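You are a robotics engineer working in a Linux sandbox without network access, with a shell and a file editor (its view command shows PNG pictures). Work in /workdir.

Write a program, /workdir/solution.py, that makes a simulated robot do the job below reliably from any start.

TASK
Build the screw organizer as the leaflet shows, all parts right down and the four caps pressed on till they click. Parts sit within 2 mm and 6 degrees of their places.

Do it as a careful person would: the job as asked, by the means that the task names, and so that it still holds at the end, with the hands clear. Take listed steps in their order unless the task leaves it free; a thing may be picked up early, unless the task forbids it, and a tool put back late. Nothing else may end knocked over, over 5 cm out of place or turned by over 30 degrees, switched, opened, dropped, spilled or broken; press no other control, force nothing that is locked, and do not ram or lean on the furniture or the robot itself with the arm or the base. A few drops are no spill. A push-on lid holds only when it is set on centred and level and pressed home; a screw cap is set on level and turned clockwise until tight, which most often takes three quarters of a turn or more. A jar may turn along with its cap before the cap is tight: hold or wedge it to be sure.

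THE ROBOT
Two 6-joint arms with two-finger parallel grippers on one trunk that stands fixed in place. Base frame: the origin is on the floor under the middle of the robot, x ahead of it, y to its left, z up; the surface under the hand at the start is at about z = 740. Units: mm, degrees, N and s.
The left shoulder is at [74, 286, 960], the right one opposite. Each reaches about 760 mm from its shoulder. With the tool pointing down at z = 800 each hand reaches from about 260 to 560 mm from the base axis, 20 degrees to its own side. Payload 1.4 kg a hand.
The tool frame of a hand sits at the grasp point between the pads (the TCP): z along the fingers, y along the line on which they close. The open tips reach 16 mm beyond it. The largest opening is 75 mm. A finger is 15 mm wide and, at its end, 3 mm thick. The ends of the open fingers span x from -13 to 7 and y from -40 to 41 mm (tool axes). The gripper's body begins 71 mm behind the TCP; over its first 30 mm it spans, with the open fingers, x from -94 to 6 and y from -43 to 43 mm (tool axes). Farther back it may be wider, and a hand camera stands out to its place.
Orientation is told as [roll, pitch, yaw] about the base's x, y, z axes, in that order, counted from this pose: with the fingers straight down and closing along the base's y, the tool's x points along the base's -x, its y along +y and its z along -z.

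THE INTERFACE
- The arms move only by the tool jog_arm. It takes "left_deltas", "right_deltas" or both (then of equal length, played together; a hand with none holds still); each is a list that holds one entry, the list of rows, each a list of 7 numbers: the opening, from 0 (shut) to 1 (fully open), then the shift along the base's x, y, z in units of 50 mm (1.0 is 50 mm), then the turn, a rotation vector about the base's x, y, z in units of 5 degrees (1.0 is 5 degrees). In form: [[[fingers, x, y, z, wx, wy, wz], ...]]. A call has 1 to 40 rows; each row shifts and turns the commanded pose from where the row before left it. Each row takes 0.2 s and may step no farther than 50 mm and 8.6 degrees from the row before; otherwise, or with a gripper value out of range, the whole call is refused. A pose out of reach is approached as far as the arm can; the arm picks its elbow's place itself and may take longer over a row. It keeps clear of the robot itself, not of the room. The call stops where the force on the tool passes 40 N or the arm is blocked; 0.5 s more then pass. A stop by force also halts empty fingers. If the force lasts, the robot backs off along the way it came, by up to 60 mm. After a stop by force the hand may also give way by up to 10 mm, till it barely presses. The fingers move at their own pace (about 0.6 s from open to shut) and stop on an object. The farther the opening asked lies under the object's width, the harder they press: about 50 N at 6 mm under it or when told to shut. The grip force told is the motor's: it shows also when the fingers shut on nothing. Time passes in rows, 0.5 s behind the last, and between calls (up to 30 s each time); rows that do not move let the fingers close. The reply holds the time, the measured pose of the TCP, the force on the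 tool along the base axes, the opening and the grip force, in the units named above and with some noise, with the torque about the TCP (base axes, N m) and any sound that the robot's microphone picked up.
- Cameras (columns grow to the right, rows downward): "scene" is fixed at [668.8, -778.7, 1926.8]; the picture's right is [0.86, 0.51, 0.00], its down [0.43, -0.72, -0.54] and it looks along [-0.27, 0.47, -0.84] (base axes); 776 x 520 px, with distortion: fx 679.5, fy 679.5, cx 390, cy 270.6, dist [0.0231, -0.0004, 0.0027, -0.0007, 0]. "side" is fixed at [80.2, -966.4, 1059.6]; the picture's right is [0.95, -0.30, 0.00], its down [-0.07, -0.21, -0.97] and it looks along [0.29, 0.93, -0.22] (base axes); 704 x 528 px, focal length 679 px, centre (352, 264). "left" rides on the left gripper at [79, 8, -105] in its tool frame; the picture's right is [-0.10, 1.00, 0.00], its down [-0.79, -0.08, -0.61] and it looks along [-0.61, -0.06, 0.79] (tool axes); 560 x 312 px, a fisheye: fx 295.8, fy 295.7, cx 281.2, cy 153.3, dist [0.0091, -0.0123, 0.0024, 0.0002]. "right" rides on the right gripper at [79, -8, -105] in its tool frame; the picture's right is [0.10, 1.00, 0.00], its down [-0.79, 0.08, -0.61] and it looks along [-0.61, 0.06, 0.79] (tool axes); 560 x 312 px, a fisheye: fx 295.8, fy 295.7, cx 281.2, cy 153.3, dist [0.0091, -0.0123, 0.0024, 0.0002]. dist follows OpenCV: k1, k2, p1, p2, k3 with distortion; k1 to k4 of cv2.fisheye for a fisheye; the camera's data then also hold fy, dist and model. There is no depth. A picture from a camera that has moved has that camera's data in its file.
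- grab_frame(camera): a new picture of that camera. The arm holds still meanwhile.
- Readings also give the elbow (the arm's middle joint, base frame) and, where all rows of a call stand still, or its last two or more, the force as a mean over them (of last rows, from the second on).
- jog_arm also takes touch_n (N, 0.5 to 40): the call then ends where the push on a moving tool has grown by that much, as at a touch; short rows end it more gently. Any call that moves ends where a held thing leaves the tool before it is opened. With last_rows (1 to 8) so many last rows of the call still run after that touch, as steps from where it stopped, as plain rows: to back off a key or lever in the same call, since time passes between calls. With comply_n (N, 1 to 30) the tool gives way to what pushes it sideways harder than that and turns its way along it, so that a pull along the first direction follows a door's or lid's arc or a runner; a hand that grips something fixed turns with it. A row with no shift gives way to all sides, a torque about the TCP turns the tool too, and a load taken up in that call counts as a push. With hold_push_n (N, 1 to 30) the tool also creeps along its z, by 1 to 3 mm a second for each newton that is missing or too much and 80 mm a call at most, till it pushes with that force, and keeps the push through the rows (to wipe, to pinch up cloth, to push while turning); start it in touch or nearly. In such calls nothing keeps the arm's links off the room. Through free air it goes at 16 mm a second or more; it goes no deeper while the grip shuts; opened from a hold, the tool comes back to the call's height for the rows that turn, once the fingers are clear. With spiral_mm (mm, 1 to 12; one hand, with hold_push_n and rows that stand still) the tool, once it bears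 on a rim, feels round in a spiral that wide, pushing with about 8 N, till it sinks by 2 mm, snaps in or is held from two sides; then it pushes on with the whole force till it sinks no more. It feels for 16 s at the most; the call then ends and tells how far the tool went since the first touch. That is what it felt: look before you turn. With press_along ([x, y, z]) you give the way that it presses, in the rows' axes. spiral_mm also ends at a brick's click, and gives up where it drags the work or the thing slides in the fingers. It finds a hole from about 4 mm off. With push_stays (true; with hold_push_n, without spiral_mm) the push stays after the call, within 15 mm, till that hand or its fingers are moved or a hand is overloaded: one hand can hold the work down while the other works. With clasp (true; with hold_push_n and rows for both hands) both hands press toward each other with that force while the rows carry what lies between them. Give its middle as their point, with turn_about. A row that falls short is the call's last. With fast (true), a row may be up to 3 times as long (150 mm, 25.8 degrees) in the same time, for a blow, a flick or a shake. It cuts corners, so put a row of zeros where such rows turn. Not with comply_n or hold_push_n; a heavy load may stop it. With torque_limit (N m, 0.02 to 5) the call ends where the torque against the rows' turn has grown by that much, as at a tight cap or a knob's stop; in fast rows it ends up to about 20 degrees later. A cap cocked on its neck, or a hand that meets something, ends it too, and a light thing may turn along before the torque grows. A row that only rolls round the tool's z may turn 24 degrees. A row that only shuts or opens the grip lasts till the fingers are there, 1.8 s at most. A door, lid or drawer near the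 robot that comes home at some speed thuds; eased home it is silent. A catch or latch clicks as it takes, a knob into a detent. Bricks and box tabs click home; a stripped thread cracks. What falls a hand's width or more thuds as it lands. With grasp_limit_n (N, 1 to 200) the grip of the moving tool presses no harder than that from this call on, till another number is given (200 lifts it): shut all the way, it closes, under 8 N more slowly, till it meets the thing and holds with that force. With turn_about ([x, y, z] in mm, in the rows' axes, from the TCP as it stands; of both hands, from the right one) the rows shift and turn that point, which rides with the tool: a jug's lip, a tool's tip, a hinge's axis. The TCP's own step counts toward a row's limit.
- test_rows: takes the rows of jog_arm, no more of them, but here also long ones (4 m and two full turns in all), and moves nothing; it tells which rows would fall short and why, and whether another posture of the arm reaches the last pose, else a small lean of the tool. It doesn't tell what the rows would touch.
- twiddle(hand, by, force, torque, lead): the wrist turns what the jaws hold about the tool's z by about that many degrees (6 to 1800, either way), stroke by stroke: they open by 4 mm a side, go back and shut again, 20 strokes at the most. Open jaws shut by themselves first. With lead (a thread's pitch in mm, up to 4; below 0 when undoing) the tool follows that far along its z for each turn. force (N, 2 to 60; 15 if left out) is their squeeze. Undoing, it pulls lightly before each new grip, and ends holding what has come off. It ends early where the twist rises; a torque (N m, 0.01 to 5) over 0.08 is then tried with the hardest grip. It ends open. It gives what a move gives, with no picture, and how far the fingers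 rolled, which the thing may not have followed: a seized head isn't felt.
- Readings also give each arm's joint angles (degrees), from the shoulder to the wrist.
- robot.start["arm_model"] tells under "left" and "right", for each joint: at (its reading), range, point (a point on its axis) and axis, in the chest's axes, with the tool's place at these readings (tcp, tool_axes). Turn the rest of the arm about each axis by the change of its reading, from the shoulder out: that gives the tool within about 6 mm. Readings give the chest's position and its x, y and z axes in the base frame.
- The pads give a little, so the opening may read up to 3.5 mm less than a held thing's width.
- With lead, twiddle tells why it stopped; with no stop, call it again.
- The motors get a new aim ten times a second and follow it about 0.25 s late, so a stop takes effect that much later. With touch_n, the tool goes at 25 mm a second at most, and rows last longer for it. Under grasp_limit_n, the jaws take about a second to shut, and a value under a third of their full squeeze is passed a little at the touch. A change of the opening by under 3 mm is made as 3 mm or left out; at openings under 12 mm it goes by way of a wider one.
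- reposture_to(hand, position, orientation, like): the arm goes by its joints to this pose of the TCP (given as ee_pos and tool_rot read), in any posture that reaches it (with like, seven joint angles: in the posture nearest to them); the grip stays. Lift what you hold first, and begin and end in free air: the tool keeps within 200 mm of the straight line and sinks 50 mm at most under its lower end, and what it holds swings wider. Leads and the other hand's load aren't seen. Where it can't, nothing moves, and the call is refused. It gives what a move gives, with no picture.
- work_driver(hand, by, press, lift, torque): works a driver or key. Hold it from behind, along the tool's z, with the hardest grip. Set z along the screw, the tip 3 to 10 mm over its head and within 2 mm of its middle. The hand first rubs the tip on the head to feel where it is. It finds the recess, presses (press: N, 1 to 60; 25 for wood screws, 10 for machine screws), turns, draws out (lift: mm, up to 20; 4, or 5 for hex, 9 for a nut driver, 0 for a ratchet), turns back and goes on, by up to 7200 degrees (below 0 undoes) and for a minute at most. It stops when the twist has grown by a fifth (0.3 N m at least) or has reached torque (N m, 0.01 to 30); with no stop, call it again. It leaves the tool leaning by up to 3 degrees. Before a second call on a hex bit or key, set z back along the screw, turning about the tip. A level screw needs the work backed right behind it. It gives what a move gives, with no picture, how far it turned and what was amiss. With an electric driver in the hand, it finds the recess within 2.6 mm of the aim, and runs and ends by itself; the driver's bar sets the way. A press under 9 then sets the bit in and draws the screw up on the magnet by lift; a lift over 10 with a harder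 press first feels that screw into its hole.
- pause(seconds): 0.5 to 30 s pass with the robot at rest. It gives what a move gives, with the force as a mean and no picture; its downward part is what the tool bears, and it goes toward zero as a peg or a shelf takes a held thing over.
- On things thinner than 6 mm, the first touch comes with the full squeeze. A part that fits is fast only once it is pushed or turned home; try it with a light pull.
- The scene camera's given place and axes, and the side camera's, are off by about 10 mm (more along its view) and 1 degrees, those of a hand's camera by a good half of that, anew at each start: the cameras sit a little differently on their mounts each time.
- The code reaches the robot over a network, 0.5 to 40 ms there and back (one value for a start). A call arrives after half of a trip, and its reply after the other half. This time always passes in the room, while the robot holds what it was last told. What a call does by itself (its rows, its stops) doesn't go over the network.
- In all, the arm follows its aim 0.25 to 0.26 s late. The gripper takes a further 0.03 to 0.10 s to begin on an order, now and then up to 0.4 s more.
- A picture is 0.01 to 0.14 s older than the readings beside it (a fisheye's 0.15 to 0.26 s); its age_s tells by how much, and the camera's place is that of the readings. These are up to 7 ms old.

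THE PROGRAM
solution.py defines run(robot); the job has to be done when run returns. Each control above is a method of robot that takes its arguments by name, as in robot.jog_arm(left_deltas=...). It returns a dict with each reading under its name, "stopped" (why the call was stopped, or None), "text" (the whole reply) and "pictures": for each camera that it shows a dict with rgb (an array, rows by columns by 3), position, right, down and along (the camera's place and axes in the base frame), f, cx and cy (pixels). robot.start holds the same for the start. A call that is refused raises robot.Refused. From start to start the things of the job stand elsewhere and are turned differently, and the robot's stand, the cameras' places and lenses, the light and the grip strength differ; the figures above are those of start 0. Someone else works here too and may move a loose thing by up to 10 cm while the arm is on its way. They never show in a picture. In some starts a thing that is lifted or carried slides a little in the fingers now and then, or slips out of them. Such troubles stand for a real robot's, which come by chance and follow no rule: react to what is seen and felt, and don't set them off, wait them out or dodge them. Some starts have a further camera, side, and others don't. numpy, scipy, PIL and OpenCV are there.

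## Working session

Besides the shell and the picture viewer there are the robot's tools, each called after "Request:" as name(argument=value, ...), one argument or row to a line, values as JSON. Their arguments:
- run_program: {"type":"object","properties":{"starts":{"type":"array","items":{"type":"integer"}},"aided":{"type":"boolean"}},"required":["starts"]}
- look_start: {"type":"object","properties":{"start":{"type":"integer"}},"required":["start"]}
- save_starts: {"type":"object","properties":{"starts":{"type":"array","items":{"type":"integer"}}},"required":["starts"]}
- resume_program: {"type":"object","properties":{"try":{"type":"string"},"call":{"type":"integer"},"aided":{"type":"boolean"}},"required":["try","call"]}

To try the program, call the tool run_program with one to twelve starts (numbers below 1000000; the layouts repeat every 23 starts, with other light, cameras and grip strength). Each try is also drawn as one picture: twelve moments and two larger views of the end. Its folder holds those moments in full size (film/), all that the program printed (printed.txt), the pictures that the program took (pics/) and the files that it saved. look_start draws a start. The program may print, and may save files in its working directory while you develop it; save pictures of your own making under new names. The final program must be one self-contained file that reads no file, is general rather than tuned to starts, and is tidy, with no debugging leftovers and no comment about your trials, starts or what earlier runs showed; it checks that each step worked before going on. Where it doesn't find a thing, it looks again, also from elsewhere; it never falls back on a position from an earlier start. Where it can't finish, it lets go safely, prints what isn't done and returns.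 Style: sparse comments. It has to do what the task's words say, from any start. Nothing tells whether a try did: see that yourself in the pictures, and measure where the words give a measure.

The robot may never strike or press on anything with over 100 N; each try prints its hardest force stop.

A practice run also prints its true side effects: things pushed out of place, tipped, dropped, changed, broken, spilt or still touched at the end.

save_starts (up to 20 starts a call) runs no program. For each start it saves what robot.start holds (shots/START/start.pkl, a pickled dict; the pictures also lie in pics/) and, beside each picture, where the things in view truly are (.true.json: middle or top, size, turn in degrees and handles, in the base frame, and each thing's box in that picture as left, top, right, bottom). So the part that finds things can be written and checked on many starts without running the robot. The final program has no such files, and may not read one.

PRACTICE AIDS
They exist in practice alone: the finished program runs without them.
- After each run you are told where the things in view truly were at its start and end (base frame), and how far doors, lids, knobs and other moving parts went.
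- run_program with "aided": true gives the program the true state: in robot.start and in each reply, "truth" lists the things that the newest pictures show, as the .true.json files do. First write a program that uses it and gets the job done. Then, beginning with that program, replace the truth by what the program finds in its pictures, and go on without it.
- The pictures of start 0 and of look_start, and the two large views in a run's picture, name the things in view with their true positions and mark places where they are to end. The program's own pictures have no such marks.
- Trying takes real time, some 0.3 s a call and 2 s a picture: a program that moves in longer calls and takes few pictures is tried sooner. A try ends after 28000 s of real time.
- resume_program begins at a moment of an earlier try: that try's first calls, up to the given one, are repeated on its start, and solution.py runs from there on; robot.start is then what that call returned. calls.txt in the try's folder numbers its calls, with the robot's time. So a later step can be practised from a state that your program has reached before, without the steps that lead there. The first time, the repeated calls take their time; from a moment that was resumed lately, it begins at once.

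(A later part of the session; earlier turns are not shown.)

```bash
cd /workdir && cat src/h_plan.py
```

```text
# ---------------------------------------------------------------- choosing grasps

NEVER = 1000.0
SPREAD, TIP = 16, 16
HANDOVER_COST, BACK_OFF, EARLY, RACK_LEAN = 7, 50, 42, 9

Hold = collections.namedtuple('Hold', 'arm G width')


def opened(width, lean=0):
    return np.minimum(width + SPREAD + 1.6 * abs(lean), FULL_OPEN)


def leaned(kind, T, degrees):
    """A part's pose as the pads may set it askew: a standing panel leans over its lower edge, a lying post swings round."""
    if kind is POST:
        return nudge(T, np.r_[0, 0, 0, degrees * DEG * Z])
    foot = shift(Z, kind.solid.low[2] * np.sign(T[2, 2]))
    return T @ foot @ turn(X, degrees) @ inv(foot)


def hand_costs(arm, tools, widths, openings, room, lift):
    """What it costs an arm to come to each tool pose from above, to shut on a width and to leave by a lift."""
    cost = np.full(len(tools), NEVER)
    i = np.flatnonzero((abs(tools[:, 2, 1]) < 0.42) & (tools[:, 2, 2] < 0.05) & (tools[:, 2, 3] > 5))
    if not len(i):
        return cost
    q, raised = arm.model.rough(tools[i]), arm.model.rough(shift(Z, lift) @ tools[i], LEAST_BEND)
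    free = np.minimum(arm.chain.room(q), arm.chain.room(raised))
    usable = np.flatnonzero((free > 2) & (abs(q - raised).max(1) < 60 * DEG))
    for k in batches(usable, 150):
        fingers, hand, limbs = arm.points(q[k], openings[i[k]])
        fingers = np.concatenate([fingers, move(tools[i[k]], finger_points(widths[i[k]]))], 1)
        tight, loose = room.above(fingers, 2), room.above(fingers, 5)
        body = np.min([room.above(hand, 5), room.above(limbs, 18) - 10], 0)
        price = (8 / free[k] + 1.5 * np.exp(-np.maximum(tight, 0) / 2) + 0.6 * np.exp(-np.maximum(loose, 0) / 3)
                 + 2 * np.exp(-np.maximum(body, 0) / 5) + np.exp(-np.maximum(room.above(hand, 18), 0) / 10)
                 + 0.8 * (1 + tools[i[k], 2, 2]) + 12 * tools[i[k], 2, 1] ** 2)
        cost[i[k]] = np.where((tight > 0.5) & (body > 3), price, NEVER)
    return cost


class Reach:
    """What each grasp costs one arm with the part at T, or in whichever stance suits that grasp best.

    A stance is a height and a lean, for parts that the arm does not get to otherwise.
    """

    def __init__(self, arm, kind, T, room, top, stances, G, widths):
        costs, poses, least, widths = [], [], NEVER, np.tile(widths, len(kind.twins))
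        for height, lean in stances:
            extra = 0.7 * abs(lean) + 2.5 * max(abs(lean) - RACK_LEAN, 0) * (kind is not POST) + 3 * (height > 0)
            poses.append(leaned(kind, shift(Z, height) @ T, lean) @ kind.twins)
            costs.append(np.full((len(kind.twins), len(G)), NEVER))
            if extra < least - 0.5:
                costs[-1].flat = extra + hand_costs(arm, products(poses[-1], G), widths, opened(widths, lean), room, top - height)
                least = min(least, costs[-1].min() + 1)
        best = np.concatenate(costs).argmin(0)
        self.cost, self.poses = np.concatenate(costs).min(0), np.concatenate(poses)[best]
        self.stances, self.twins = np.array(stances)[best // len(kind.twins)], kind.twins[best % len(kind.twins)]


def leans(height, *degrees):
    return [(height, s * d) for d in degrees for s in SIGNS[not d:]]


def hand_points(width, step):
    """Points on a hand whose fingers are anywhere between holding a width and letting it go."""
    return np.vstack([FINGER[s].skin(step) + s * w / 2 * Y for s in SIGNS for w in (width, opened(width))]
                     + [PALM.skin(3 * step)])


def room_for_both(A, B, a_widths, b_widths):
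    """Millimetres between two hands that hold one part by the grasps A and B, as either comes and goes."""
    gaps, offsets = np.full(len(A), 12.0), inv(A) @ B
    for a, b in set(zip(a_widths, b_widths)):
        tree, i = cKDTree(hand_points(a, 2.5)), np.flatnonzero((a_widths == a) & (b_widths == b))
        for step, own, other in [(16, 0, 0), (5, 0, 0)] + [(7, *pair) for d in (12, 28) for pair in ((0, d), (d, 0))]:
            i, points = i[gaps[i] > 2], hand_points(b, step)
            for k in batches(i, 100):
                moved = move(shift(Z, own) @ offsets[k] @ shift(Z, -other), points)
                gaps[k] = np.minimum(gaps[k], tree.query(moved, distance_upper_bound=12)[0].min(1))
    return gaps


class Planner:
    """Which part goes to which site, by which hands and grasps."""

    def __init__(self, scene, mover):
        self.scene, self.mover = scene, mover

    def picks(self, part, room):
        standing, stances = abs(part.T[2, 2]) > 0.9, leans(0, 0)
        if part.kind.stock and standing:
            stances += leans(0, 3, 6, RACK_LEAN, 11, 14)
        elif part.kind is POST and abs(part.T[2, 2]) < 0.3:
            stances += leans(0, 8, 16, 24, 32, 40)
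        return {arm: Reach(arm, part.kind, part.T, room, 20, stances, *part.kind.grasps[:2]) for arm in self.scene.arms}

    def enrich(self, part, n=30000):
        """Adds grasps between the usual ones for a part that those hardly get to."""
        kind, room = part.kind, self.mover.room(part)
        if kind.stock and abs(part.T[2, 2]) > 0.9 or cheapest(self.picks(part, room)) < 2.5:
            return
        k = RANDOM.integers(len(kind.grasps[0]), size=n)
        G = kind.grasps[0][k] @ pose(RANDOM.normal(size=(n, 3)) * [3, 0, 4], np.outer(RANDOM.normal(size=n), 4 * DEG * Y))
        G, widths, weak = found = kind.graded(G, kind.grasps[1][k])
        tools = part.T @ kind.twins[RANDOM.integers(len(kind.twins), size=len(G))] @ G
        cost = weak + np.min([hand_costs(arm, tools, widths, opened(widths), room, 20) for arm in self.scene.arms], 0)
        k = np.argsort(cost)[:min(60, (cost < NEVER).sum())]
        kind.grasps = [np.concatenate([old, new[k]]) for old, new in zip(kind.grasps, found)]

    @staticmethod
    def place(arm, kind, site, room, *grasps):
        stances = leans(0, 0, 2, 4) if kind.stock else leans(0, 0)
        if kind in WALLS:
            stances += leans(EARLY, 0, 3, 5, 7, 9)
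        return Reach(arm, kind, site, room, kind.rims[0] + 8, stances, *(grasps or kind.grasps[:2]))

    def places(self, kind, site, room):
        return {arm: self.place(arm, kind, site, room) for arm in self.scene.arms}

    @staticmethod
    def _estimate(kind, picks, places):
        weak = kind.grasps[2]
        direct = min((picks[arm].cost + places[arm].cost + weak).min() for arm in picks)
        relayed = min((picks[a].cost + weak).min() + (places[b].cost + weak).min() + HANDOVER_COST * (1 + (a is b))
                      for a in picks for b in places)
        return min(direct, relayed, 100.0)

    def jobs(self, kind, parts, sites):
        """Pairs of part and site, the one to do first at the front."""
        now, bare = [self.picks(part, self.mover.room(part)) for part in parts], self.mover.room(*parts)
        later = [picks if cheapest(picks) < 6 else self.picks(part, bare) for part, picks in zip(parts, now)]
        places = [self.places(kind, site, bare) for site in sites]
        cost, waiting = (np.array([[self._estimate(kind, a, b) for b in places] for a in picks]) for picks in (later, now))
        cost += 0.2 * RANDOM.random(cost.shape)
        pairs = sorted(zip(*linear_sum_assignment(cost)),
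                       key=lambda p: waiting[p] - cost[p] + 3 * parts[p[0]].fails - np.sign(sites[p[1]][0, 3]))
        note('costs', kind.name, cost.round(1).tolist(), np.array(pairs).tolist())
        return [(parts[i], sites[j]) for i, j in pairs]

    def holds(self, part, site):
        """The holds by which a part gets to a site, one after the other, with its pose for the first."""
        kind, room = part.kind, self.mover.room(part)
        G, widths, weak = kind.grasps
        picks, places, options = None if part.held else self.picks(part, room), self.places(kind, site, room), []
        for arm in self.scene.arms:
            if arm.part is part:
                start = inv(squared(arm.grip, arm.planned))[None], np.array([arm.width]), np.zeros(1), part.T[None]
                direct = self.place(arm, kind, site, room, *start[:2]).cost - 5 + 8 * arm.misses
            elif part.held:
                continue
            else:
                start = G, widths, picks[arm].cost + weak + 0.5 * part.fails * RANDOM.random(len(G)), picks[arm].poses
                direct = start[2] + places[arm].cost
            k = direct.argmin()
            options.append((direct[k], [Hold(arm, start[0][k], start[1][k])], start[3][k]))
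            for arms in ([arm, arm.other], [arm, arm.other, arm]):
                least = start[2].min() + (places[arms[-1]].cost + weak).min() + HANDOVER_COST * (len(arms) - 1)
                if least < min(min(option[0] for option in options), NEVER / 2):
                    options += self._relay(kind, arms, start, places[arms[-1]].cost)
        cost, holds, T = min(options, key=lambda option: option[0])
        if cost > NEVER / 2:
            raise Trouble(f'no grasp takes the {kind.name} to its place')
        note('holds', kind.name, '%.1f' % cost, [(h.arm.hand, h.G[:3, 3].round().tolist(), h.G[:3, 2].round(2).tolist()) for h in holds])
        return holds, T

    def _relay(self, kind, arms, start, end_costs, n=2500):
        def draw(G, widths, costs):
            odds = np.exp(-(costs - costs.min()) / 1.5)
            k = RANDOM.choice(len(G), n, p=odds / odds.sum())
            return k, G[k], widths[k], costs[k]

        G, widths, weak = kind.grasps
        first, *stages = [draw(*start[:3])] + [draw(G, widths, weak)] * (len(arms) - 2) + [draw(G, widths, weak + end_costs)]
        grasps = [first[1]] + [kind.twins[RANDOM.integers(len(kind.twins), size=n)] @ stage[1] for stage in stages]
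        _, _, widths, costs = zip(first, *stages)
        cost = sum(costs) + HANDOVER_COST * len(stages)
        for k in range(len(stages)):
            i = np.flatnonzero(cost < NEVER)
            gaps = room_for_both(grasps[k][i], grasps[k + 1][i], widths[k][i], widths[k + 1][i])
            cost[i] += np.where(gaps > 3, 8 / gaps.clip(1), NEVER)
        for i in np.argsort(cost)[:40]:
            holds = [Hold(arm, G[i], width[i]) for arm, G, width in zip(arms, grasps, widths)]
            if cost[i] < NEVER and all(self.meetings(kind, *pair, 1) for pair in zip(holds, holds[1:])):
                return [(cost[i], holds, start[3][first[0][i]])]
        return []

    def meetings(self, kind, giver, taker, count, n=4000):
        """Poses in the air in which one hand can pass a part to the other, the best first."""
        spots = move(inv(self.scene.kit), RANDOM.uniform((300, -130, 870), (500, 130, 1080), (n, 3)))
        T = pose(spots, Rotation.from_quat(RANDOM.normal(size=(n, 4))).as_rotvec())
        ends = [(hold, back) for back in (0, BACK_OFF) for hold in (giver, taker)]
        for hold, back in ends:
            T = T[hold.arm.chain.room(hold.arm.model.rough(T @ hold.G @ shift(Z, -back))) > 5]
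            if not len(T):
                return []
        q = [hold.arm.model.rough(T @ hold.G @ shift(Z, -back)) for hold, back in ends]
        free = np.min([hold.arm.chain.room(angles) for (hold, _), angles in zip(ends, q)], 0)
        cost = 15 / free + T[:, 2, 3] / 150 + sum((T @ hold.G @ hold.arm.model.mount())[:, 2, 2] for hold in (giver, taker))
        found, room = [], self.mover.room()
        for k in np.argsort(cost)[:40]:
            clouds = [hold.arm.points(angles[k], opened(hold.width)) for (hold, _), angles in zip(ends, q)]
            points = np.vstack([np.vstack(cloud) for cloud in clouds] + [move(T[k], kind.solid.skin(8))])
            if (room.above(points, 18) > 20 and move(self.scene.kit, np.vstack([c[1] for c in clouds]))[:, 0].min() > 135
                    and min(distance(clouds[a][2][None], np.vstack(clouds[1 - a]))[0] for a in (0, 1)) > LIMBS_APART
                    and distance(clouds[0][1][None], clouds[1][1])[0] > 20):
                found.append(T[k])
                if len(found) == count:
                    break
        return found

    def poke(self, part, spot, depth):
        """An arm and a tool pose that set the shut fingertips on a spot on top of a part, which may sink by a depth."""
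        ways = unit(grid(*[np.linspace(-0.9, 0.9, 13)] * 2, [-1]))
        tools = products(frame(Y, ways, spot - (TIP - 1) * ways), turn(Z, np.arange(0, 360, 30)))
        across = abs(tools[:, :3, 1] @ part.T[:3, 1]) * bool(part.kind.stock)
        options, shut = [], np.zeros(len(tools))
        for arm in self.scene.arms:
            cost = hand_costs(arm, shift(Z, -depth) @ tools, shut, shut, self.mover.room(part), depth + 20)
            cost += 2 * across + 6 * (1 + tools[:, 2, 2])
            options.append((cost.min(), arm, tools[cost.argmin()]))
        cost, arm, tool = min(options, key=lambda option: option[0])
        if cost > NEVER / 2:
            raise Trouble(f'no finger gets to the top of the {part.kind.name}')
        return arm, tool

    def resting_place(self, arm, n=1500):
        """A tool pose that sets the part in the hand onto a free, low spot."""
        part, room, widths = arm.part, self.mover.room(), np.full(n, arm.width)
        T = turn(Z, RANDOM.uniform(0, 360, n)) @ levelled(part.T, 90)
        T[:, :2, 3] = RANDOM.uniform((-180, -400), (150, 400), (n, 2))
        T[:, 2, 3] -= room.above(move(T, part.solid.skin(8)), 18)
        tools = T @ inv(arm.grip)
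        return tools[np.argmin(hand_costs(arm, tools, widths, opened(widths), room, 20) + T[:, 2, 3] / 2)]

    def walled_in(self):
        """A cap that is within easy reach now, but would not be once the organizer stands."""
        caps = [part for part in self.scene.parts if part.kind is CAP and part.site is None]
        built = KIT + [Body(kind.solid, site) for kind in ORDER for site in kind.sites]
        for cap in caps:
            if cap.T is not None and abs(cap.T[1, 3] + HOLDER_Y) + abs(cap.T[2, 3] - CAP_HOLDER[0][2, 3]) > 8 and cap.fails < 3:
                later = cheapest(self.picks(cap, self.mover.room_of(built)))
                if later > 6 and cheapest(self.picks(cap, self.mover.room(cap))) < min(later - 2, 20):
                    return cap

    def free_hole(self, cap):
        """The hole of the cap holder that is best to put a cap in for later."""
        room = self.mover.room(cap)
        return min(CAP_HOLDER, key=lambda hole: cheapest(self.places(CAP, hole, room))
                   - NEVER * min(room.above(move(hole, CAP.solid.adds[0].corners), 2) + 1, 0))


def cheapest(reaches):
    return min(reach.cost.min() for reach in reaches.values())
```

```bash
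cd /workdir && cat src/a_geom.py src/b_models.py
```

```text
"""Builds the screw organizer in the leaflet's order: posts, long dividers, cross dividers, walls, caps.

Positions are in the kit's frame: its origin lies on the table under the middle of the base, with z up.
"""
import collections
import functools
import itertools

import cv2
import numpy as np
from scipy.linalg import block_diag
from scipy.optimize import linear_sum_assignment
from scipy.spatial import ConvexHull, cKDTree
from scipy.spatial.transform import Rotation

cv2.setNumThreads(1)

DEG = np.pi / 180
X, Y, Z = np.eye(3)
SIGNS = (-1, 1)
RANDOM = np.random.default_rng(0)


# ---------------------------------------------------------------- poses

def norm(v, **kw):
    return np.sqrt(np.square(v).sum(-1, **kw))


def unit(v):
    return v / (norm(v, keepdims=True) + 1e-12)


def pose(p=(0, 0, 0), w=(0, 0, 0)):
    """4x4 pose(s) from position(s) and rotation vector(s)."""
    p, w = np.broadcast_arrays(np.asarray(p, float), np.asarray(w, float))
    T = np.zeros(p.shape[:-1] + (4, 4))
    T[..., :3, :3] = Rotation.from_rotvec(np.array(w).reshape(-1, 3)).as_matrix().reshape(p.shape + (3,))
    T[..., :3, 3] = p
    T[..., 3, 3] = 1
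    return T


def shift(axis, mm):
    return pose(np.multiply.outer(mm, axis))


def turn(axis, degrees):
    return pose(w=np.multiply.outer(np.asarray(degrees) * DEG, axis))


def frame(y, z, p):
    """Pose(s) at p with the given z axis and the y axis nearest to y."""
    y, z, p = np.broadcast_arrays(y, unit(np.asarray(z, float)), p)
    x = unit(np.cross(y, z))
    T = pose(p)
    T[..., :3, :3] = np.stack([x, np.cross(z, x), z], -1)
    return T


def inv(T):
    out = np.zeros_like(T)
    out[..., :3, :3] = np.swapaxes(T[..., :3, :3], -1, -2)
    out[..., :3, 3] = -np.einsum('...ij,...j->...i', out[..., :3, :3], T[..., :3, 3])
    out[..., 3, 3] = 1
    return out


def move(T, points):
    return points @ np.swapaxes(T[..., :3, :3], -1, -2) + (T[:3, 3] if T.ndim == 2 else T[..., None, :3, 3])


def gap(A, B):
    """Shift and rotation vector that take pose B to pose A, in the outer axes."""
    R = A[..., :3, :3] @ np.swapaxes(B[..., :3, :3], -1, -2)
    w = Rotation.from_matrix(R.reshape(-1, 3, 3)).as_rotvec().reshape(R.shape[:-1])
    return np.concatenate([A[..., :3, 3] - B[..., :3, 3], w], -1)


def nudge(T, d):
    """The inverse of gap: T shifted by d[:3] and turned about its own origin by d[3:]."""
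    d = np.asarray(d, float)
    out = pose(w=d[..., 3:]) @ T
    out[..., :3, 3] = T[..., :3, 3] + d[..., :3]
    return out


def apart(A, B):
    d = gap(A, B)
    return norm(d[..., :3]), norm(d[..., 3:]) / DEG


def spread(mm, degrees, T=np.eye(4)):
    """Covariance of a pose change, from its standard deviations in the axes of T."""
    R = np.kron(np.eye(2), T[:3, :3])
    return R * np.r_[np.broadcast_to(mm, 3), np.broadcast_to(degrees, 3) * DEG] ** 2 @ R.T


def grid(*axes):
    return np.stack(np.meshgrid(*axes, indexing='ij'), -1).reshape(-1, len(axes)).astype(float)


def batches(items, size):
    return [items[k:k + size] for k in range(0, len(items), size)]


def products(A, B):
    return (A[:, None] @ B[None]).reshape(-1, 4, 4)


# ---------------------------------------------------------------- solids

TABLE, MAT, PINE, CHERRY, WALNUT, BLACK, UNKNOWN = range(7)
TABLE_TOP = np.array([[-200, -430], [175, 440]])


class Piece:
    """A convex piece of a solid; a cut one is taken out of the others."""

    def __init__(self, corners, material, cut=False, round_side=False):
        self.corners = np.array(corners, float)
        self.material, self.cut, self.round_side = material, cut, round_side
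        hull = ConvexHull(self.corners)
        _, first, face = np.unique(np.round(hull.equations, 4) + 0.0, axis=0, return_index=True, return_inverse=True)
        face = face.ravel()
        self.normals, self.offsets = hull.equations[first, :3], -hull.equations[first, 3]
        self.triangles, self.facing = self.corners[hull.simplices], hull.equations[:, :3]
        self.lines = sorted({tuple(sorted(np.delete(hull.simplices[i], k))) for i in range(len(face)) for k in range(3)
                             if face[hull.neighbors[i, k]] != face[i]})

    def holds(self, points, margin=0):
        return (points @ self.normals.T < self.offsets + margin).all(-1)

    def span(self, origin, rays):
        """Where the rays enter and leave the piece, and through which faces."""
        rate = self.normals.astype(np.float32) @ rays.T
        rate[rate == 0] = 1e-12
        t = (self.offsets - self.normals @ origin).astype(np.float32)[:, None] / rate
        near, far = np.where(rate < 0, t, -np.inf), np.where(rate > 0, t, np.inf)
        return near.max(0), far.min(0), near, far


def box(xs, ys, zs, material, cut=False):
    return Piece(list(itertools.product(xs, ys, zs)), material, cut)


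def rod(x, y, radii, zs, material, cut=False):
    n = 32 if np.max(radii) > 8 else 16
    rings = zip(np.broadcast_to(radii, len(zs)) / (1 - (np.pi / n) ** 2 / 3), zs)
    return Piece([(x + r * np.cos(a), y + r * np.sin(a), z) for r, z in rings for a in np.arange(n) * 2 * np.pi / n],
                 material, cut, True)


def span(half, centre=0):
    return centre - half, centre + half


class Solid:
    def __init__(self, *pieces):
        self.adds = [p for p in pieces if not p.cut]
        self.cuts = [p for p in pieces if p.cut]
        self.corners = np.vstack([p.corners for p in self.adds])
        self.low, self.high = self.corners.min(0), self.corners.max(0)
        self.centre, self.radius = (self.low + self.high) / 2, norm(self.high - self.low) / 2

    def holds(self, points, margin=0):
        inside = np.any([p.holds(points, margin) for p in self.adds], 0)
        for p in self.cuts:
            inside &= ~p.holds(points, -margin)
        return inside

    @functools.lru_cache(None)
    def skin(self, step):
        """Points about a step apart all over the solid, corners first."""
        points = [self.corners]
        for a, b, c in np.vstack([p.triangles for p in self.adds]):
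            n = int(max(norm(b - a), norm(c - a), norm(c - b)) / step * 1.5) + 2
            u = grid(*[np.linspace(0, 1, n)] * 2)
            points.append(a + u[u.sum(1) < 1.001] @ np.array([b - a, c - a]))
        points = np.vstack(points)
        return points[np.unique(np.round(points / step), axis=0, return_index=True)[1]]

    @functools.lru_cache(None)
    def patches(self, count):
        """Points that share out the main material's surface evenly, with their area vectors."""
        pieces = [p for p in self.adds if p.material == self.adds[0].material]
        a, b, c = np.vstack([p.triangles for p in pieces]).transpose(1, 0, 2)
        area = norm(np.cross(b - a, c - a)) / 2
        k = np.arange(count) + 0.5
        i = np.searchsorted(np.cumsum(area), k / count * area.sum())
        u, v = np.sqrt(k * 0.7548777 % 1)[:, None], (k * 0.5698403 % 1)[:, None]
        points, facing = a[i] + u * (b[i] - a[i] + v * (c[i] - b[i])), np.vstack([p.facing for p in pieces])[i]
        outside = ~self.holds(points + 0.2 * facing)
        return points[outside], facing[outside] * area.sum() / count

    def edges(self):
        """A point for each millimetre of true edge: position, direction, rank for thinning, if on a round side, edge."""
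        points, ways, soft, edge = [], [], [], []
        for piece in self.adds + self.cuts:
            for a, b in piece.corners[np.array(piece.lines)]:
                n = max(1, int(round(norm(b - a))))
                points.append(a + np.outer((np.arange(n) + 0.5) / n, b - a))
                ways.append(np.tile(unit(b - a), (n, 1)))
                soft.append(np.full(n, piece.round_side and abs(unit(b - a)[2]) > 0.1))
                edge.append(np.full(n, len(edge) - len(edge) % (6 if piece.round_side and n < 4 else 1)))
        points, ways, soft, edge = map(np.concatenate, (points, ways, soft, edge))
        u = unit(np.cross(ways, np.where(abs(ways[:, 2:]) > 0.9, X, Z)))
        v = np.cross(ways, u)
        count = sum(self.holds(points + 0.2 * (np.cos(a) * u + np.sin(a) * v)).astype(int)
                    for a in (np.arange(8) + 0.5) * np.pi / 4)
        keep = (count % 4 != 0) | soft | (self.adds[0].material == BLACK)
        rank = np.arange(len(points)) * 0.6180339887 % 1
        return points[keep], ways[keep], rank[keep], soft[keep], edge[keep]

    def cast(self, origin, rays):
        """Depth of the first hit of each ray, its material, its normal and whether it lies in a recess."""
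        n = len(rays)
        depth, material = np.full(n, np.inf, np.float32), np.zeros(n, int)
        normal, recess = np.zeros((n, 3), np.float32), np.zeros(n, bool)
        cuts = None
        for piece in self.adds:
            t, end, near, _ = piece.span(origin, rays)
            i = np.flatnonzero((t < end) & (t > 0) & (t < depth))
            if not len(i):
                continue
            t, end, face, deep = t[i], end[i], piece.normals[near[:, i].argmax(0)], np.zeros(len(i), bool)
            if cuts is None:
                cuts = [p.span(origin, rays) for p in self.cuts]
            for p, (t0, t1, _, far) in zip(self.cuts, cuts):
                k = np.flatnonzero((t0[i] <= t + 0.01) & (t < t1[i]))
                t[k], face[k], deep[k] = t1[i[k]], -p.normals[far[:, i[k]].argmin(0)], True
            ok = (t < end - 0.01) & (t < depth[i])
            i = i[ok]
            depth[i], material[i], normal[i], recess[i] = t[ok], piece.material, face[ok], deep[ok]
        return depth, material, normal, recess


class Body:
    def __init__(self, solid, T=np.eye(4)):
        self.solid, self.T = solid, T


class Hits:
    """What a bundle of rays from one point meets first among some bodies and the table."""

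    def __init__(self, bodies, origin, rays):
        n = len(rays)
        self.depth = np.where(rays[:, 2] < -1e-3, -origin[2] / np.minimum(rays[:, 2], -1e-3), 1e5)
        spot = origin[:2] + rays[:, :2] * self.depth[:, None]
        self.material = np.where(((spot > TABLE_TOP[0]) & (spot < TABLE_TOP[1])).all(1), TABLE, UNKNOWN)
        self.normal = np.tile(Z, (n, 1))
        self.recess, self.body = np.zeros(n, bool), np.full(n, -1)
        for k, body in enumerate(bodies):
            to = move(body.T, body.solid.centre) - origin
            excess = to @ to - body.solid.radius ** 2
            i = np.flatnonzero(rays @ to > np.sqrt(excess)) if excess > 0 else np.arange(n)
            if not len(i):
                continue
            R = body.T[:3, :3]
            depth, material, normal, recess = body.solid.cast((origin - body.T[:3, 3]) @ R, np.float32(rays[i] @ R))
            ok = depth < self.depth[i]
            i = i[ok]
            self.depth[i], self.material[i], self.recess[i], self.body[i] = depth[ok], material[ok], recess[ok], k
            self.normal[i] = normal[ok] @ R.T


# ---------------------------------------------------------------- the gripper, in its tool frame

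def finger(sign, *sections):
    """A finger with its pad at y = 0, from cross-sections (z, x from, x to, y from, y to)."""
    rings = [[(x, sign * y, z) for x in (x0, x1) for y in (y0, y1)] for z, x0, x1, y0, y1 in sections]
    return Solid(*[Piece(a + b, BLACK) for a, b in zip(rings, rings[1:])])


FULL_OPEN = 75
FINGER_SEEN = {s: finger(s, (12.7, -5.7, 7.15, -0.4, 1.85), (-14.85, -31.2, 7.95, 0.85, 6.4),
                         (-55.1, -61.7, 8.45, 2.4, 22.65), (-62, -61.7, 8.45, 2.4, 22.65)) for s in SIGNS}
FINGER = {s: finger(s, (16, -6, 6, 0, 3), (-15, -33, 8, 0, 6.5), (-40, -60, 8, 2, 17), (-53, -94, 8, 2, 22),
                    (-64, -94, 8, 2, 23)) for s in SIGNS}
PAD = np.array([p for p in grid(np.arange(-29, 7, 2), [0], np.arange(-13, 16, 2)) if FINGER[1].holds(p + 0.5 * Y)])
PALM = Solid(box((-96, 8), span(50), (-86, -64), BLACK), box((-97, -14), span(31), (-104, -86), BLACK),
             box((-75, -14), span(31), (-195, -104), BLACK), box((-14, 70), span(15), (-131, -113), BLACK),
             Piece([(x, y, z) for x, z in ((89, -97), (69, -113), (85, -134), (105, -118)) for y in span(22)], BLACK))
LINKS = (Solid(box(span(38), span(38), (-20, 295), UNKNOWN)),
         Solid(Piece([(x, y, z) for x, z in ((-92, -10), (36, -30), (-40, 270), (36, 270)) for y in span(38)], UNKNOWN)),
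         Solid(box((-95, -28), span(33), span(33), BLACK), box((-85, 34), span(36), (-105, -30), BLACK)))


def gripper(T, opening, fingers=FINGER):
    return [Body(fingers[s], T @ shift(Y, s * opening / 2)) for s in SIGNS] + [Body(PALM, T)]


def finger_points(opening):
    """Points on both fingers, for one opening or several."""
    return np.concatenate([FINGER[s].skin(6) + np.multiply.outer(s * opening / 2, Y)[..., None, :] for s in SIGNS], -2)


# ---------------------------------------------------------------- the kit

MAT_Z, BASE_Z, GROOVE_Z = 9, 27, 23
STOCK = (-87, -29, 29, 87)
CORNERS = ((-70, -100), (70, -100), (70, 100), (-70, 100))
GROOVE_X, NOTCH_Y, RACK_Y, HOLDER_Y = 22.5, 33.2, 310, 168


def fixed_kit():
    def block(xs, ys, top, *cuts):
        return Body(Solid(box(xs, ys, (MAT_Z, top), PINE), *cuts))

    bodies = [Body(Solid(box(span(114.8), span(415), (0, MAT_Z), MAT))),
              block(span(87.8), span(117.8), BASE_Z,
                    *[box(span(7.45, x), span(7.45, y), (BASE_Z - 13, BASE_Z), PINE, True) for x, y in CORNERS],
                    *[box(span(3.8, s * GROOVE_X), span(96.5), (GROOVE_Z, BASE_Z), PINE, True) for s in SIGNS]),
              block(span(103.7), span(17.8, HOLDER_Y), 22,
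                    *[box(span(8.1, x), span(8.1, HOLDER_Y), (MAT_Z, 22), PINE, True) for x in STOCK]),
              block(span(103.7), span(15, -HOLDER_Y), 19,
                    *[rod(x, -HOLDER_Y, 4.5, (MAT_Z, 19), PINE, True) for x in STOCK])]
    for s in SIGNS:
        bodies += [block(span(5, s * 95), span(49.2), 16.2), block(span(39.3), span(5, s * 125), 16.2)]
        for y in (RACK_Y + s * 45, -RACK_Y + s * 54):
            bodies.append(block(span(99.8), span(6.8, y), 22.8,
                                *[box(span(4.2, x), span(6.8, y), (MAT_Z, 22.8), PINE, True) for x in STOCK]))
    return bodies


KIT = fixed_kit()


class Kind:
    """A kind of part; twins are the turns that leave it looking the same.

    On its way into a site it passes rims at the given heights, where its keys must be in line with its
    mates to within play (along and across).
    """

    def __init__(self, name, solid, twins, sites, pinches, stock, mate, rims, keys, play):
        self.name, self.solid, self.twins, self.pinches, self.mate, self.rims = name, solid, twins, pinches, mate, rims
        self.material, self.press = solid.adds[0].material, 28 if name == 'cap' else 15
        self.sites = [pose(p) @ turn(Z, yaw) for p, yaw in sites]
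        self.keys, self.play = np.array(keys, float), np.array(play)
        self.stock = [pose([x, y, MAT_Z - solid.low[2]]) @ turn(Z, 90) for x, y in stock]

    def foot(self, T):
        return T @ shift(Z, self.solid.low[2])

    def slack(self, site):
        """The covariance, about its foot, of a part that rests in a site."""
        along, across = 0.6 * self.play
        swing = across / self.solid.high[0] / DEG
        return spread((along, across, 0.2), (0.6, min(swing, 0.6), swing), site)

    def graded(self, G, widths):
        """Those of some grasps that hold: tool poses in the part's frame, widths between the pads, costs for a weak hold."""
        def overlap(k):
            faces = (move(G[k], PAD + s * (widths[k, None, None] / 2 - 0.5) * Y) for s in SIGNS)
            return 4 * np.min([self.solid.holds(face).sum(1) for face in faces], 0)

        area = np.concatenate([overlap(k) for k in batches(np.arange(len(G)), 200)])
        ok = (area >= 30) & (move(inv(G), self.solid.corners)[..., 2].min(1) > -52)
        G, widths, area = G[ok], widths[ok], area[ok]
        return G, widths, 25 / area + (33 / area) ** 4 + (norm(G[:, :2, 3]) / 70) ** 2 + 2 * (widths > 60)

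    def grasps(self):
        rows = [(axis, way, anchor - back * way, np.full(3, width)) for axis, width, anchors, backs, step in self.pinches
                for way in move(turn(axis, np.arange(0, 360, step)), np.roll(axis, 1)[None])[:, 0]
                for anchor in anchors for back in backs]
        axes, ways, places, widths = np.array(rows, float).transpose(1, 0, 2)
        return self.graded(frame(axes, ways, places), widths[:, 0])


def panel(name, material, length, height, notches, sites, stock, mate, rims, play, key=None):
    a, h = length / 2, height / 2
    solid = Solid(box(span(a), span(3), span(h), material),
                  *[box(span(3.85, x), span(3), zs, material, True) for x, zs in notches])
    along = np.linspace(10 - a, a - 10, int(length / 12))
    rim = np.vstack([grid(along, [0], (8 - h, h - 8)), grid((8 - a, a - 8), [0], (-8, 8))])
    twins = turn(Z, (0, 180)) if notches else products(turn(Z, (0, 180)), turn(X, (0, 180)))
    pinches = [(Y, 6, rim, (0, 6), 7.5)] + [(s * Z, height, grid(along[1::2], [0], [0]), (13.7, 16), 7.5) for s in SIGNS]
    return Kind(name, solid, twins, sites, pinches, stock, mate, rims, grid(span(key or a), [0], [-h]), play)


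POST = Kind('corner post',
            Solid(box(span(12), span(12), (-23, 35), WALNUT), box(span(7), span(7), (-35, -23), WALNUT),
                  box((6, 12), span(3.5), (-23, 35), WALNUT, True), box(span(3.5), (6, 12), (-23, 35), WALNUT, True),
                  rod(0, 0, 4, (23, 35), WALNUT, True)),
            turn(Z, [0]), [((x, y, BASE_Z + 23), 90 * k) for k, (x, y) in enumerate(CORNERS)],
            [(axis, 24, grid([0], [0], heights), backs, 7.5) for axis in (X, Y, -X, -Y)
             for heights, backs in (((29, 20, 8, -4, -15), (0, 7)), ((32, -19), (12,)))]
            + [(s * Z, 70, [np.zeros(3)], (6, 10, 14), 2.5) for s in SIGNS], [], None, [12],
            grid(span(7), span(7), [-35]), (0.5, 0.5))
LONG_DIVIDER = panel('long divider', CHERRY, 191, 56, [(s * NOTCH_Y, (1.5, 28)) for s in SIGNS],
                     [((s * GROOVE_X, 0, GROOVE_Z + 28), 90) for s in SIGNS], [(x, -RACK_Y) for x in STOCK[2:]],
                     None, [4], (1, 0.8))
CROSS_DIVIDER = panel('cross divider', CHERRY, 131, 52, [(s * GROOVE_X, (-26, 1)) for s in SIGNS],
                      [((0, s * NOTCH_Y, BASE_Z + 26), 0) for s in SIGNS], [(x, -RACK_Y) for x in STOCK[:2]],
                      LONG_DIVIDER, [52, 25.5], (0.85, 0.85), GROOVE_X)
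LONG_WALL = panel('long wall', PINE, 187, 57, [], [((s * 70, 0, BASE_Z + 28.5), 90) for s in SIGNS],
                  [(x, RACK_Y) for x in STOCK[2:]], POST, [58, 58], (2, 0.5))
SHORT_WALL = panel('short wall', PINE, 127, 57, [], [((0, s * 100, BASE_Z + 28.5), 0) for s in SIGNS],
                   [(x, RACK_Y) for x in STOCK[:2]], POST, [58, 58], (2, 0.5))
CAP = Kind('cap', Solid(rod(0, 0, (14.9, 14.9, 10, 3), (-6, 5, 6.7, 8), WALNUT),
                        rod(0, 0, (2.6, 3.8, 3.8), (-14, -12.6, -6), PINE)),
           turn(Z, np.arange(0, 360, 15)), [((x, y, BASE_Z + 58 + 6), 0) for x, y in CORNERS],
           [(s * Y, 30, [np.zeros(3)], (5, 8, 11, 14), 7.5) for s in SIGNS], [], POST, [8], [(0, 0, -14)], (0.7, 0.7))
CAP_HOLDER = [pose([x, -HOLDER_Y, 25]) for x in STOCK]
CAP_TIPPED = 34
WALLS = (LONG_WALL, SHORT_WALL)
ORDER = (POST, LONG_DIVIDER, CROSS_DIVIDER, *WALLS, CAP)


class Part(Body):
    """One loose part. T is None while it is not known where it is.

    site is the place that it was let go in, and home tells that it was seen right down in it.
    """

    def __init__(self, kind, T=None):
        super().__init__(kind.solid, T)
        self.kind, self.site, self.fails = kind, None, 0
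        self.held = self.clicked = self.home = False
        self.views, self.certain = [], T is not None

    def settle(self, fit, views):
        """Takes the pose found in some pictures."""
        self.T, self.views = fit.T, seeing(views, self.kind, fit.T)
        self.certain = fit.quality > 0.55 and fit.lead > 22 and len(self.views) > 1
```

```bash
cd /workdir && cat src/k_handle.py src/m_insert.py
```

```text
# ---------------------------------------------------------------- taking, passing and letting go

GIVE = 4


def upward(tool):
    """The most upward way in the plane of the pads."""
    return unit(Z - tool[:3, 1] * tool[2, 1])


def squared(grip, planned):
    """A part's pose in the tool frame as the pads allow it: slid and turned between them, but not leaning."""
    return nudge(np.eye(4), gap(grip @ inv(planned), np.eye(4)) * [1, 0, 1, 0, 1, 0]) @ planned


def refit(solid, T, pivot, cov, views, others, tries=1):
    """Fits a part whose doubt is told about a pivot pose, with a wider doubt if the first fit is poor."""
    local, best = inv(pivot) @ T, None
    near = min(norm(T[:3, 3] - view.eye) / view.f[0] for view in views)
    for scale in 9 ** np.arange(tries):
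        mm = np.sqrt(scale * (np.diag(cov)[:3].max() + np.diag(cov)[3:].max() * solid.radius ** 2))
        fit = fit_bodies(lambda U: [Body(solid, U @ local)], pivot, cov * scale, views, others, *stages_for(0.7 * mm / near))
        fit.T = fit.T @ local
        if best is None or fit.score > best.score + 0.05 * best.count:
            best = fit
        if best.quality > 0.6:
            break
    return best


class Handler:
    """Picks parts up, passes them from hand to hand and lets them go."""

    def __init__(self, scene, mover):
        self.scene, self.mover = scene, mover

    def sight(self, arm, part, mm, degrees):
        """Refines a resting part's pose by the hand's own camera."""
        views, lean = self.scene.shoot(arm), 0.6 if levelled(part.T, 5) is not None else degrees
        fit = refit(part.solid, part.T, part.T, spread((mm, mm, 0.5), (lean, lean, degrees)), views, self.scene.bodies(part), 2)
        note('  sight', gap(fit.T, part.T) / np.repeat([1, DEG], 3), 'q %.2f n %d' % (fit.quality, fit.count))
        if fit.quality > 0.45:
            part.T = fit.T
        elif fit.count > 20:
            part.certain = False
            raise Trouble(f'the {part.kind.name} is not where it was')

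    def regrip(self, arm, views, mm, degrees):
        """Refines how the part lies between the pads; it may also have swung round between them."""
        part, others = arm.part, self.scene.bodies(arm.part)
        T, cov = arm.tool @ squared(arm.grip, arm.planned), spread((mm, 0.4, mm), (0.5, degrees, 0.5), arm.tool)
        fit = refit(part.solid, T, arm.tool, cov, views, others, 3)
        for angle in (-15, 15, -30, 30) * bool(fit.quality < 0.55):
            swung = refit(part.solid, nudge(T, np.r_[0, 0, 0, arm.tool[:3, 1] * angle * DEG]), arm.tool, 4 * cov, views, others, 2)
            fit = swung if swung.score > fit.score + 0.1 * fit.count else fit
        note('  regrip', gap(inv(arm.tool) @ fit.T, arm.grip) / np.repeat([1, DEG], 3), 'q %.2f n %d' % (fit.quality, fit.count), 'grip', gap(inv(arm.tool) @ fit.T, arm.planned) / np.repeat([1, DEG], 3))
        if fit.quality > 0.4:
            arm.grip, part.T = inv(arm.tool) @ fit.T, fit.T

    def close(self, hold, part, seen):
        """Shuts the fingers on a part seen at a pose; the pads square it up."""
        arm, planned = hold.arm, inv(hold.G)
        grip = squared(inv(arm.tool) @ seen, planned)
        arm.set_fingers(0)
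        note('  closed', arm.opening, hold.width, gap(grip, planned) / np.repeat([1, DEG], 3))
        if not hold.width - GIVE < arm.opening < hold.width + 2:
            arm.set_fingers(opened(hold.width))
            part.certain = False
            raise Trouble(f'the fingers did not close on the {part.kind.name}')
        arm.part, arm.grip, arm.width, arm.planned, arm.misses, part.held = part, grip, hold.width, planned, 0, True
        arm.take(arm.read)

    def pick(self, hold, part, T):
        """Takes a part by a grasp told for its pose T, which may be a twin of its own or lean a little."""
        arm, before = hold.arm, part.T
        local, up = inv(part.T) @ T, upward(T @ hold.G)
        arm.asked = opened(hold.width, apart(local, part.kind.twins)[1].min())
        above = inv(part.T) @ self.mover.come(arm, T @ hold.G, up, 30)
        self.sight(arm, part, 2, 3)
        if norm(move(part.T, part.solid.corners) - move(before, part.solid.corners)).max() > 9:
            raise Trouble(f'the {part.kind.name} has shifted')
        part.certain = False
        arm.reach(part.T @ above, within=3)
        arm.reach(shift(up, 10) @ part.T @ local @ hold.G, within=3)
        self.sight(arm, part, 0.7, 1.5)
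        arm.reach(part.T @ local @ hold.G, 25)
        self.close(hold, part, part.T @ local)
        self.draw_out(arm, up)
        self.regrip(arm, self.scene.shoot(arm), 1, 2)

    def draw_out(self, arm, up):
        """Lifts a part off its place, with a light pull if it sticks."""
        start, goal = arm.tool, self.mover.clear(arm, arm.tool, up, 20)
        for pull in (5, 9, None):
            if arm.line(goal, 60) or gap(arm.tool, start)[:3] @ up > 16:
                return
            note('  STICKS', gap(arm.tool, start)[:3], arm.force)
            if pull:
                arm.press(pull * up, arm.tool[:3, 3])
        self.open(arm)
        raise Trouble('a part does not come off its place')

    def hand_over(self, giver, taker, meetings):
        a, b, part = giver.arm, taker.arm, giver.arm.part
        b.asked = opened(taker.width)
        self.mover.park(b)
        for T in meetings:
            if self.mover.try_go(a, a.model.solve(T @ giver.G)):
                self.mover.approach(b, part.T @ taker.G @ shift(Z, -BACK_OFF))
                break
        else:
            raise Trouble('no way to a place where the hands can meet')
        fingers = gripper(inv(a.grip), a.opening, FINGER_SEEN)[:2]
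        off = np.eye(4)
        for back, mm, degrees in ((18, 2.5, 1.5), (0, 0.8, 0.7)):
            view, = self.scene.shoot(b)
            view.blockers = b.bodies()
            seen = off @ part.T
            fit = refit(part.solid, seen, seen, spread(mm, degrees), [view], [Body(f.solid, seen @ f.T) for f in fingers], 2)
            note('  meet', gap(fit.T, seen) / np.repeat([1, DEG], 3), 'q %.2f n %d' % (fit.quality, fit.count))
            if fit.quality > 0.4:
                off = fit.T @ inv(part.T)
            b.reach(off @ part.T @ taker.G @ shift(Z, -back), 30)
        self.close(taker, part, off @ part.T)
        self.open(a)
        part.held = True
        a.line(a.tool @ shift(Z, -BACK_OFF))
        self.regrip(b, self.scene.shoot(b), 1, 2)

    def open(self, arm):
        arm.rest()
        arm.part.held, arm.part.certain, arm.part = False, False, None
        arm.set_fingers(opened(arm.width))

    def put_down(self, arm, tool):
        self.mover.come(arm, tool, Z)
        arm.line(tool, 25, False)
        self.open(arm)
        self.mover.leave(arm, Z)

    def bear_down(self, arm, part, point, forces):
        """Presses harder step by step, until a part clicks or the hand begins to slide off."""
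        start, clicks = move(inv(arm.tool), point), arm.clicks
        for force in forces:
            arm.press(-force * Z, move(arm.tool, start))
            note(' BEAR', force, move(arm.tool, start) - point, arm.force, arm.clicks > clicks)
            if arm.clicks > clicks or norm((move(arm.tool, start) - point)[:2]) > 4:
                break
        arm.rest(3)
        part.clicked |= arm.clicks > clicks

    def push(self, arm, tool, part, depth, force):
        """Pushes a part down with the shut fingertips. Gives a picture of it afterwards."""
        arm.asked = 0
        self.mover.come(arm, tool, Z, 20, depth + force)
        self.scene.shoot(arm)
        arm.reach(shift(Z, 5) @ tool, 30)
        arm.line(shift(Z, -depth - 1) @ tool, 25, False)
        self.bear_down(arm, part, move(arm.tool, TIP * Z), np.linspace(4, force, int(force / 6) + 1))
        self.mover.leave(arm, Z)
        return self.scene.shoot(arm)


# ---------------------------------------------------------------- setting a part in

HOVER, DIP, WALL_SLOPE = 4, 5, 11


class Insertion:
    """Sets the part that an arm holds into a site, watched by its own camera and the other hand's."""

    def __init__(self, handler, planner, arm, site):
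        self.handler, self.scene, self.mover, self.arm, self.site = handler, handler.scene, handler.mover, arm, site
        self.part, self.kind = arm.part, arm.part.kind
        reach = planner.place(arm, self.kind, site, self.mover.room(), inv(squared(arm.grip, arm.planned))[None], np.array([arm.width]))
        arm.grip, arm.planned = arm.grip @ inv(reach.twins[0]), arm.planned @ inv(reach.twins[0])
        arm.take(arm.read)
        self.release, self.lean = reach.stances[0]
        keys = move(site, self.kind.keys)
        self.mates = [p for key in keys for p in self.scene.parts
                      if p.kind is self.kind.mate and p.site is not None and norm(p.site[:2, 3] - key[:2]) < 40]
        self.first = norm(move(self.scene.kit, keys) - arm.chain.root).argmin()
        self.cameras, self.grip = [arm], arm.grip

    def goal(self, height):
        """The part's pose at a height over the site, in line with its mates as they stand."""
        T = shift(Z, height) @ self.site
        if self.mates:
            keys = move(T, self.kind.keys)
            wanted = np.array([move(mate.T @ inv(mate.site), key) for mate, key in zip(self.mates, keys)])
            swing = np.cross(unit(keys[-1] - keys[0]), unit(wanted[-1] - wanted[0]))
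            T = nudge(T, np.r_[(wanted - keys).mean(0) * [1, 1, 0], swing * Z])
        return leaned(self.kind, T, self.lean)

    def crossing(self, rim):
        """The pose at a rim and which keys pass it. A wall goes in by one corner and leans on that post for room."""
        T, keys = self.goal(self.kind.rims[rim]), self.kind.keys
        if self.kind not in WALLS:
            return T, np.ones(len(keys), bool)
        k, side = (self.first + rim) % 2, np.sign(keys[self.first, 0])
        slope = turn(Y, side * WALL_SLOPE / norm(keys[1] - keys[0]) / DEG)
        return T @ shift(X, side * (-2, 1)[rim]) @ pose(keys[k]) @ slope @ pose(-keys[k]), np.arange(2) == k

    def tool_for(self, T):
        return T @ inv(self.arm.grip)

    def drift(self):
        """How the keys move for a radian of the shoulder."""
        arm = self.arm
        return slopes(lambda q: move(arm.model.tool(q) @ arm.grip, self.kind.keys).mean(1), arm.q)[:, 1]

    def hover(self, rim, aside):
        """The tool pose from which the shoulder alone dips the keys through a rim, and the errors against it."""
        arm, keys, way = self.arm, self.kind.keys, self.drift()
        T, passing = self.crossing(rim)
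        q = arm.model.solve(self.tool_for(pose(self.site[:3, :2] @ aside) @ T))
        tool = arm.model.tool(q + SHOULDER_JOINT * HOVER / way[2])
        allowed = 0.5 * self.kind.play * np.where(passing, 1, 2.5)[:, None]

        def errors(tools):
            off = move(tools @ arm.grip, keys) - move(tool @ arm.grip, keys)
            level = (off - off[..., 2:] * way / way[2]) @ self.site[:3, :2] / allowed
            return np.concatenate([level.reshape(off.shape[:-2] + (-1,)), off[..., 2] / 2,
                                   gap(tools, tool)[..., 3:] / (1.5 * DEG)], -1)

        return tool, errors

    def offset(self, rim):
        """Where the keys that pass a rim are against it, in the site's axes."""
        T, passing = self.crossing(rim)
        return (move(self.part.T, self.kind.keys) - move(T, self.kind.keys))[passing].mean(0) @ self.site[:3, :3]

    def height(self):
        return (self.kind.foot(self.part.T) - self.kind.foot(self.site))[2, 3]

    def bundle(self, views):
        arm, mates = self.arm, self.mates
        tool = views[0].T @ inv(arm.model.mount())
        self.part.T = tool @ arm.grip
        return Bundle([self.part] + mates, [tool[:3, 3]] + [m.kind.foot(m.site)[:3, 3] for m in mates],
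                      [tool @ squared(arm.grip, arm.planned)] + [m.site for m in mates],
                      [spread((0.8, 0.6, 0.8), (0.8, 1, 0.8), tool)] + [m.kind.slack(m.site) for m in mates],
                      views, self.scene.bodies(self.part, *mates))

    def doubt(self, views, rim):
        """How loosely some views would fix the keys against their places, measured by the play."""
        bundle, total = self.bundle(views), []
        cov = bundle.foresee()
        for k, key in enumerate(move(self.part.T, self.kind.keys)):
            K = bundle.change(0, key) - (bundle.change(1 + k, key) if self.mates else 0)
            K = self.site[:3, :3].T @ K[:3] / np.r_[self.kind.play, 1][:, None]
            total.append(np.trace(K @ cov @ K.T))
        return np.sqrt(np.average(total, weights=0.15 + self.crossing(rim)[1]))

    def post_watcher(self, rim):
        """Brings the other hand's camera to where it adds most to what the own one sees."""
        arm, other = self.arm, self.arm.other
        keys = move(self.part.T, self.kind.keys)[self.crossing(rim)[1]]
        spot, nearest = keys.mean(0), 140 + norm(keys - keys.mean(0)).max()
        heights = self.release or -self.kind.press, self.release, self.kind.rims[0] + 40
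        q = arm.model.rough(np.array([arm.tool] + [self.tool_for(self.goal(h)) for h in heights]), LEAST_BEND)

        def aim(hand, camera, bodies):
            L = lever(spot, camera[:3, 3])
            hand.lens.T, hand.lens.cov = camera, L @ spread(0.15, 0.1) @ L.T
            hand.lens.blockers = bodies
            return hand.lens

        def cost(q, cameras):
            to = cameras[:, :3, 3] - spot
            return norm(to) / 130 + (unit(to) @ unit(own.eye - spot)) ** 2 + 1.5 * RANDOM.random(len(q))

        own, other.asked = aim(arm, arm.tool @ arm.model.mount(), arm.bodies()), 0
        busy = self.mover.cloud(arm, q)
        bands = [(3, 25), (25, 60)] if self.kind is CAP else [(12, 40), (40, 75)]
        postures, cameras = map(np.concatenate, zip(*(
            self.mover.vantages(other, spot, (nearest, 420), band, cost, 20, busy) for band in bands)))
        doubts = np.array([self.doubt([own, aim(other, camera, arm.bodies() + other.bodies(posture))], rim)
                           for posture, camera in zip(postures, cameras)])
        note('  watcher', np.sort(doubts)[::10], len(doubts), 'own', self.doubt([own], rim).round(2))
        if any(self.mover.try_go(other, postures[k]) for k in np.argsort(doubts)[:6]):
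            self.cameras = [arm, other]
        elif len(self.cameras) == 1:
            self.cameras = [arm, *self.scene.mounts]

    def measure(self, afresh=False):
        """Finds the part in the hand and its mates in new pictures; afresh, it may have slid."""
        arm, views = self.arm, self.scene.shoot(*self.cameras)
        if not any(view.placed and view.fisheye for view in views):
            raise Trouble('the kit is not where it was')
        for again in (afresh, True):
            if again:
                self.handler.regrip(arm, views, 1.5, 2.5)
            qualities = self.bundle(views).fit()
            note('   bundle', qualities, gap(inv(arm.tool) @ self.part.T @ inv(arm.planned), np.eye(4)) / np.repeat([1, DEG], 3),
                 *[gap(m.T, m.site) / np.repeat([1, DEG], 3) for m in self.mates])
            if qualities[0] > 0.45:
                arm.grip = inv(arm.tool) @ self.part.T
                break
        else:
            arm.take(arm.read)
            arm.misses += 1
            raise Trouble(f'the {self.kind.name} is not seen in the hand')
        if norm(move(arm.grip, self.kind.keys) - move(self.grip, self.kind.keys)).max() > 9:
            raise Trouble(f'the {self.kind.name} has slid in the hand')

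    def line_up(self, rim, aside):
        for look in range(5):
            tool, errors = self.hover(rim, aside)
            note('  lineup', errors(self.arm.tool))
            if look and abs(errors(self.arm.tool)).max() < 1.2:
                return
            if apart(tool, self.arm.tool)[0] > 4:
                self.arm.line(tool, 25)
            self.arm.trim(errors, 6)
            self.measure()

    def pass_rim(self, rim):
        """Dips the keys through a rim. Each miss tells where the gap is not, and so where to try next."""
        arm, play = self.arm, self.kind.play
        gaps, odds, aside = RANDOM.standard_t(3, (400, 2)) * 0.4, np.ones(400), np.zeros(2)
        for attempt in range(6):
            self.line_up(rim, aside)
            for deeper in (0, 3):
                arm.dip(-(self.offset(rim)[2] + DIP + deeper) / self.drift()[2], False)
                felt = -self.offset(rim)[2]
                self.measure()
                note(' DIP', self.kind.name, rim, attempt, 'felt %.1f seen %.1f' % (felt, -self.offset(rim)[2]), self.offset(rim), aside)
                if self.offset(rim)[2] < -2.2:
                    return
            odds *= np.where((abs(gaps - self.offset(rim)[:2]) < 0.8 * play).all(1), 0.3, 1)
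            likely = (abs(gaps[:, None] - gaps) < 0.6 * play).all(2) @ odds
            aside = gaps[likely.argmax()]
            arm.dip((HOVER - self.offset(rim)[2]) / self.drift()[2], True)
            if attempt == 2:
                self.post_watcher(rim)
                self.measure(True)
        arm.misses += 1
        for mate in self.mates:
            mate.home = False
        raise Trouble(f'the {self.kind.name} does not go in')

    def seat(self):
        """Lowers the part and presses it home."""
        arm = self.arm
        if self.kind in WALLS:
            arm.line(self.tool_for(self.goal(EARLY)), 25, False)
        if self.release:
            return
        arm.line(self.tool_for(self.goal(-1.5)), 30, False)
        if self.kind is CAP and self.mates:
            self.handler.bear_down(arm, self.part, self.part.T[:3, 3], (6, 13, 19, 24, 28))
            return
        for force in (4, 9, 15):
            arm.press(-force * Z, arm.tool[:3, 3])
            felt, f = self.height(), arm.force
            self.measure()
            note(' PRESS', force, 'felt %.1f seen %.1f' % (felt, self.height()), f, False)
            if self.height() < 0.8:
                break
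        arm.rest(3)

    def run(self):
        arm, part, clicks = self.arm, self.part, self.arm.clicks
        self.mover.come(arm, self.tool_for(self.crossing(0)[0]), Z, 12)
        for rim in range(len(self.kind.rims)):
            if not rim or self.kind in WALLS:
                self.post_watcher(rim)
                self.measure(True)
            self.pass_rim(rim)
        self.seat()
        part.site, part.clicked = self.site, arm.clicks > clicks
        self.handler.open(arm)
        self.mover.leave(arm, upward(arm.tool))
        return self.scene.shoot(*self.cameras)
```

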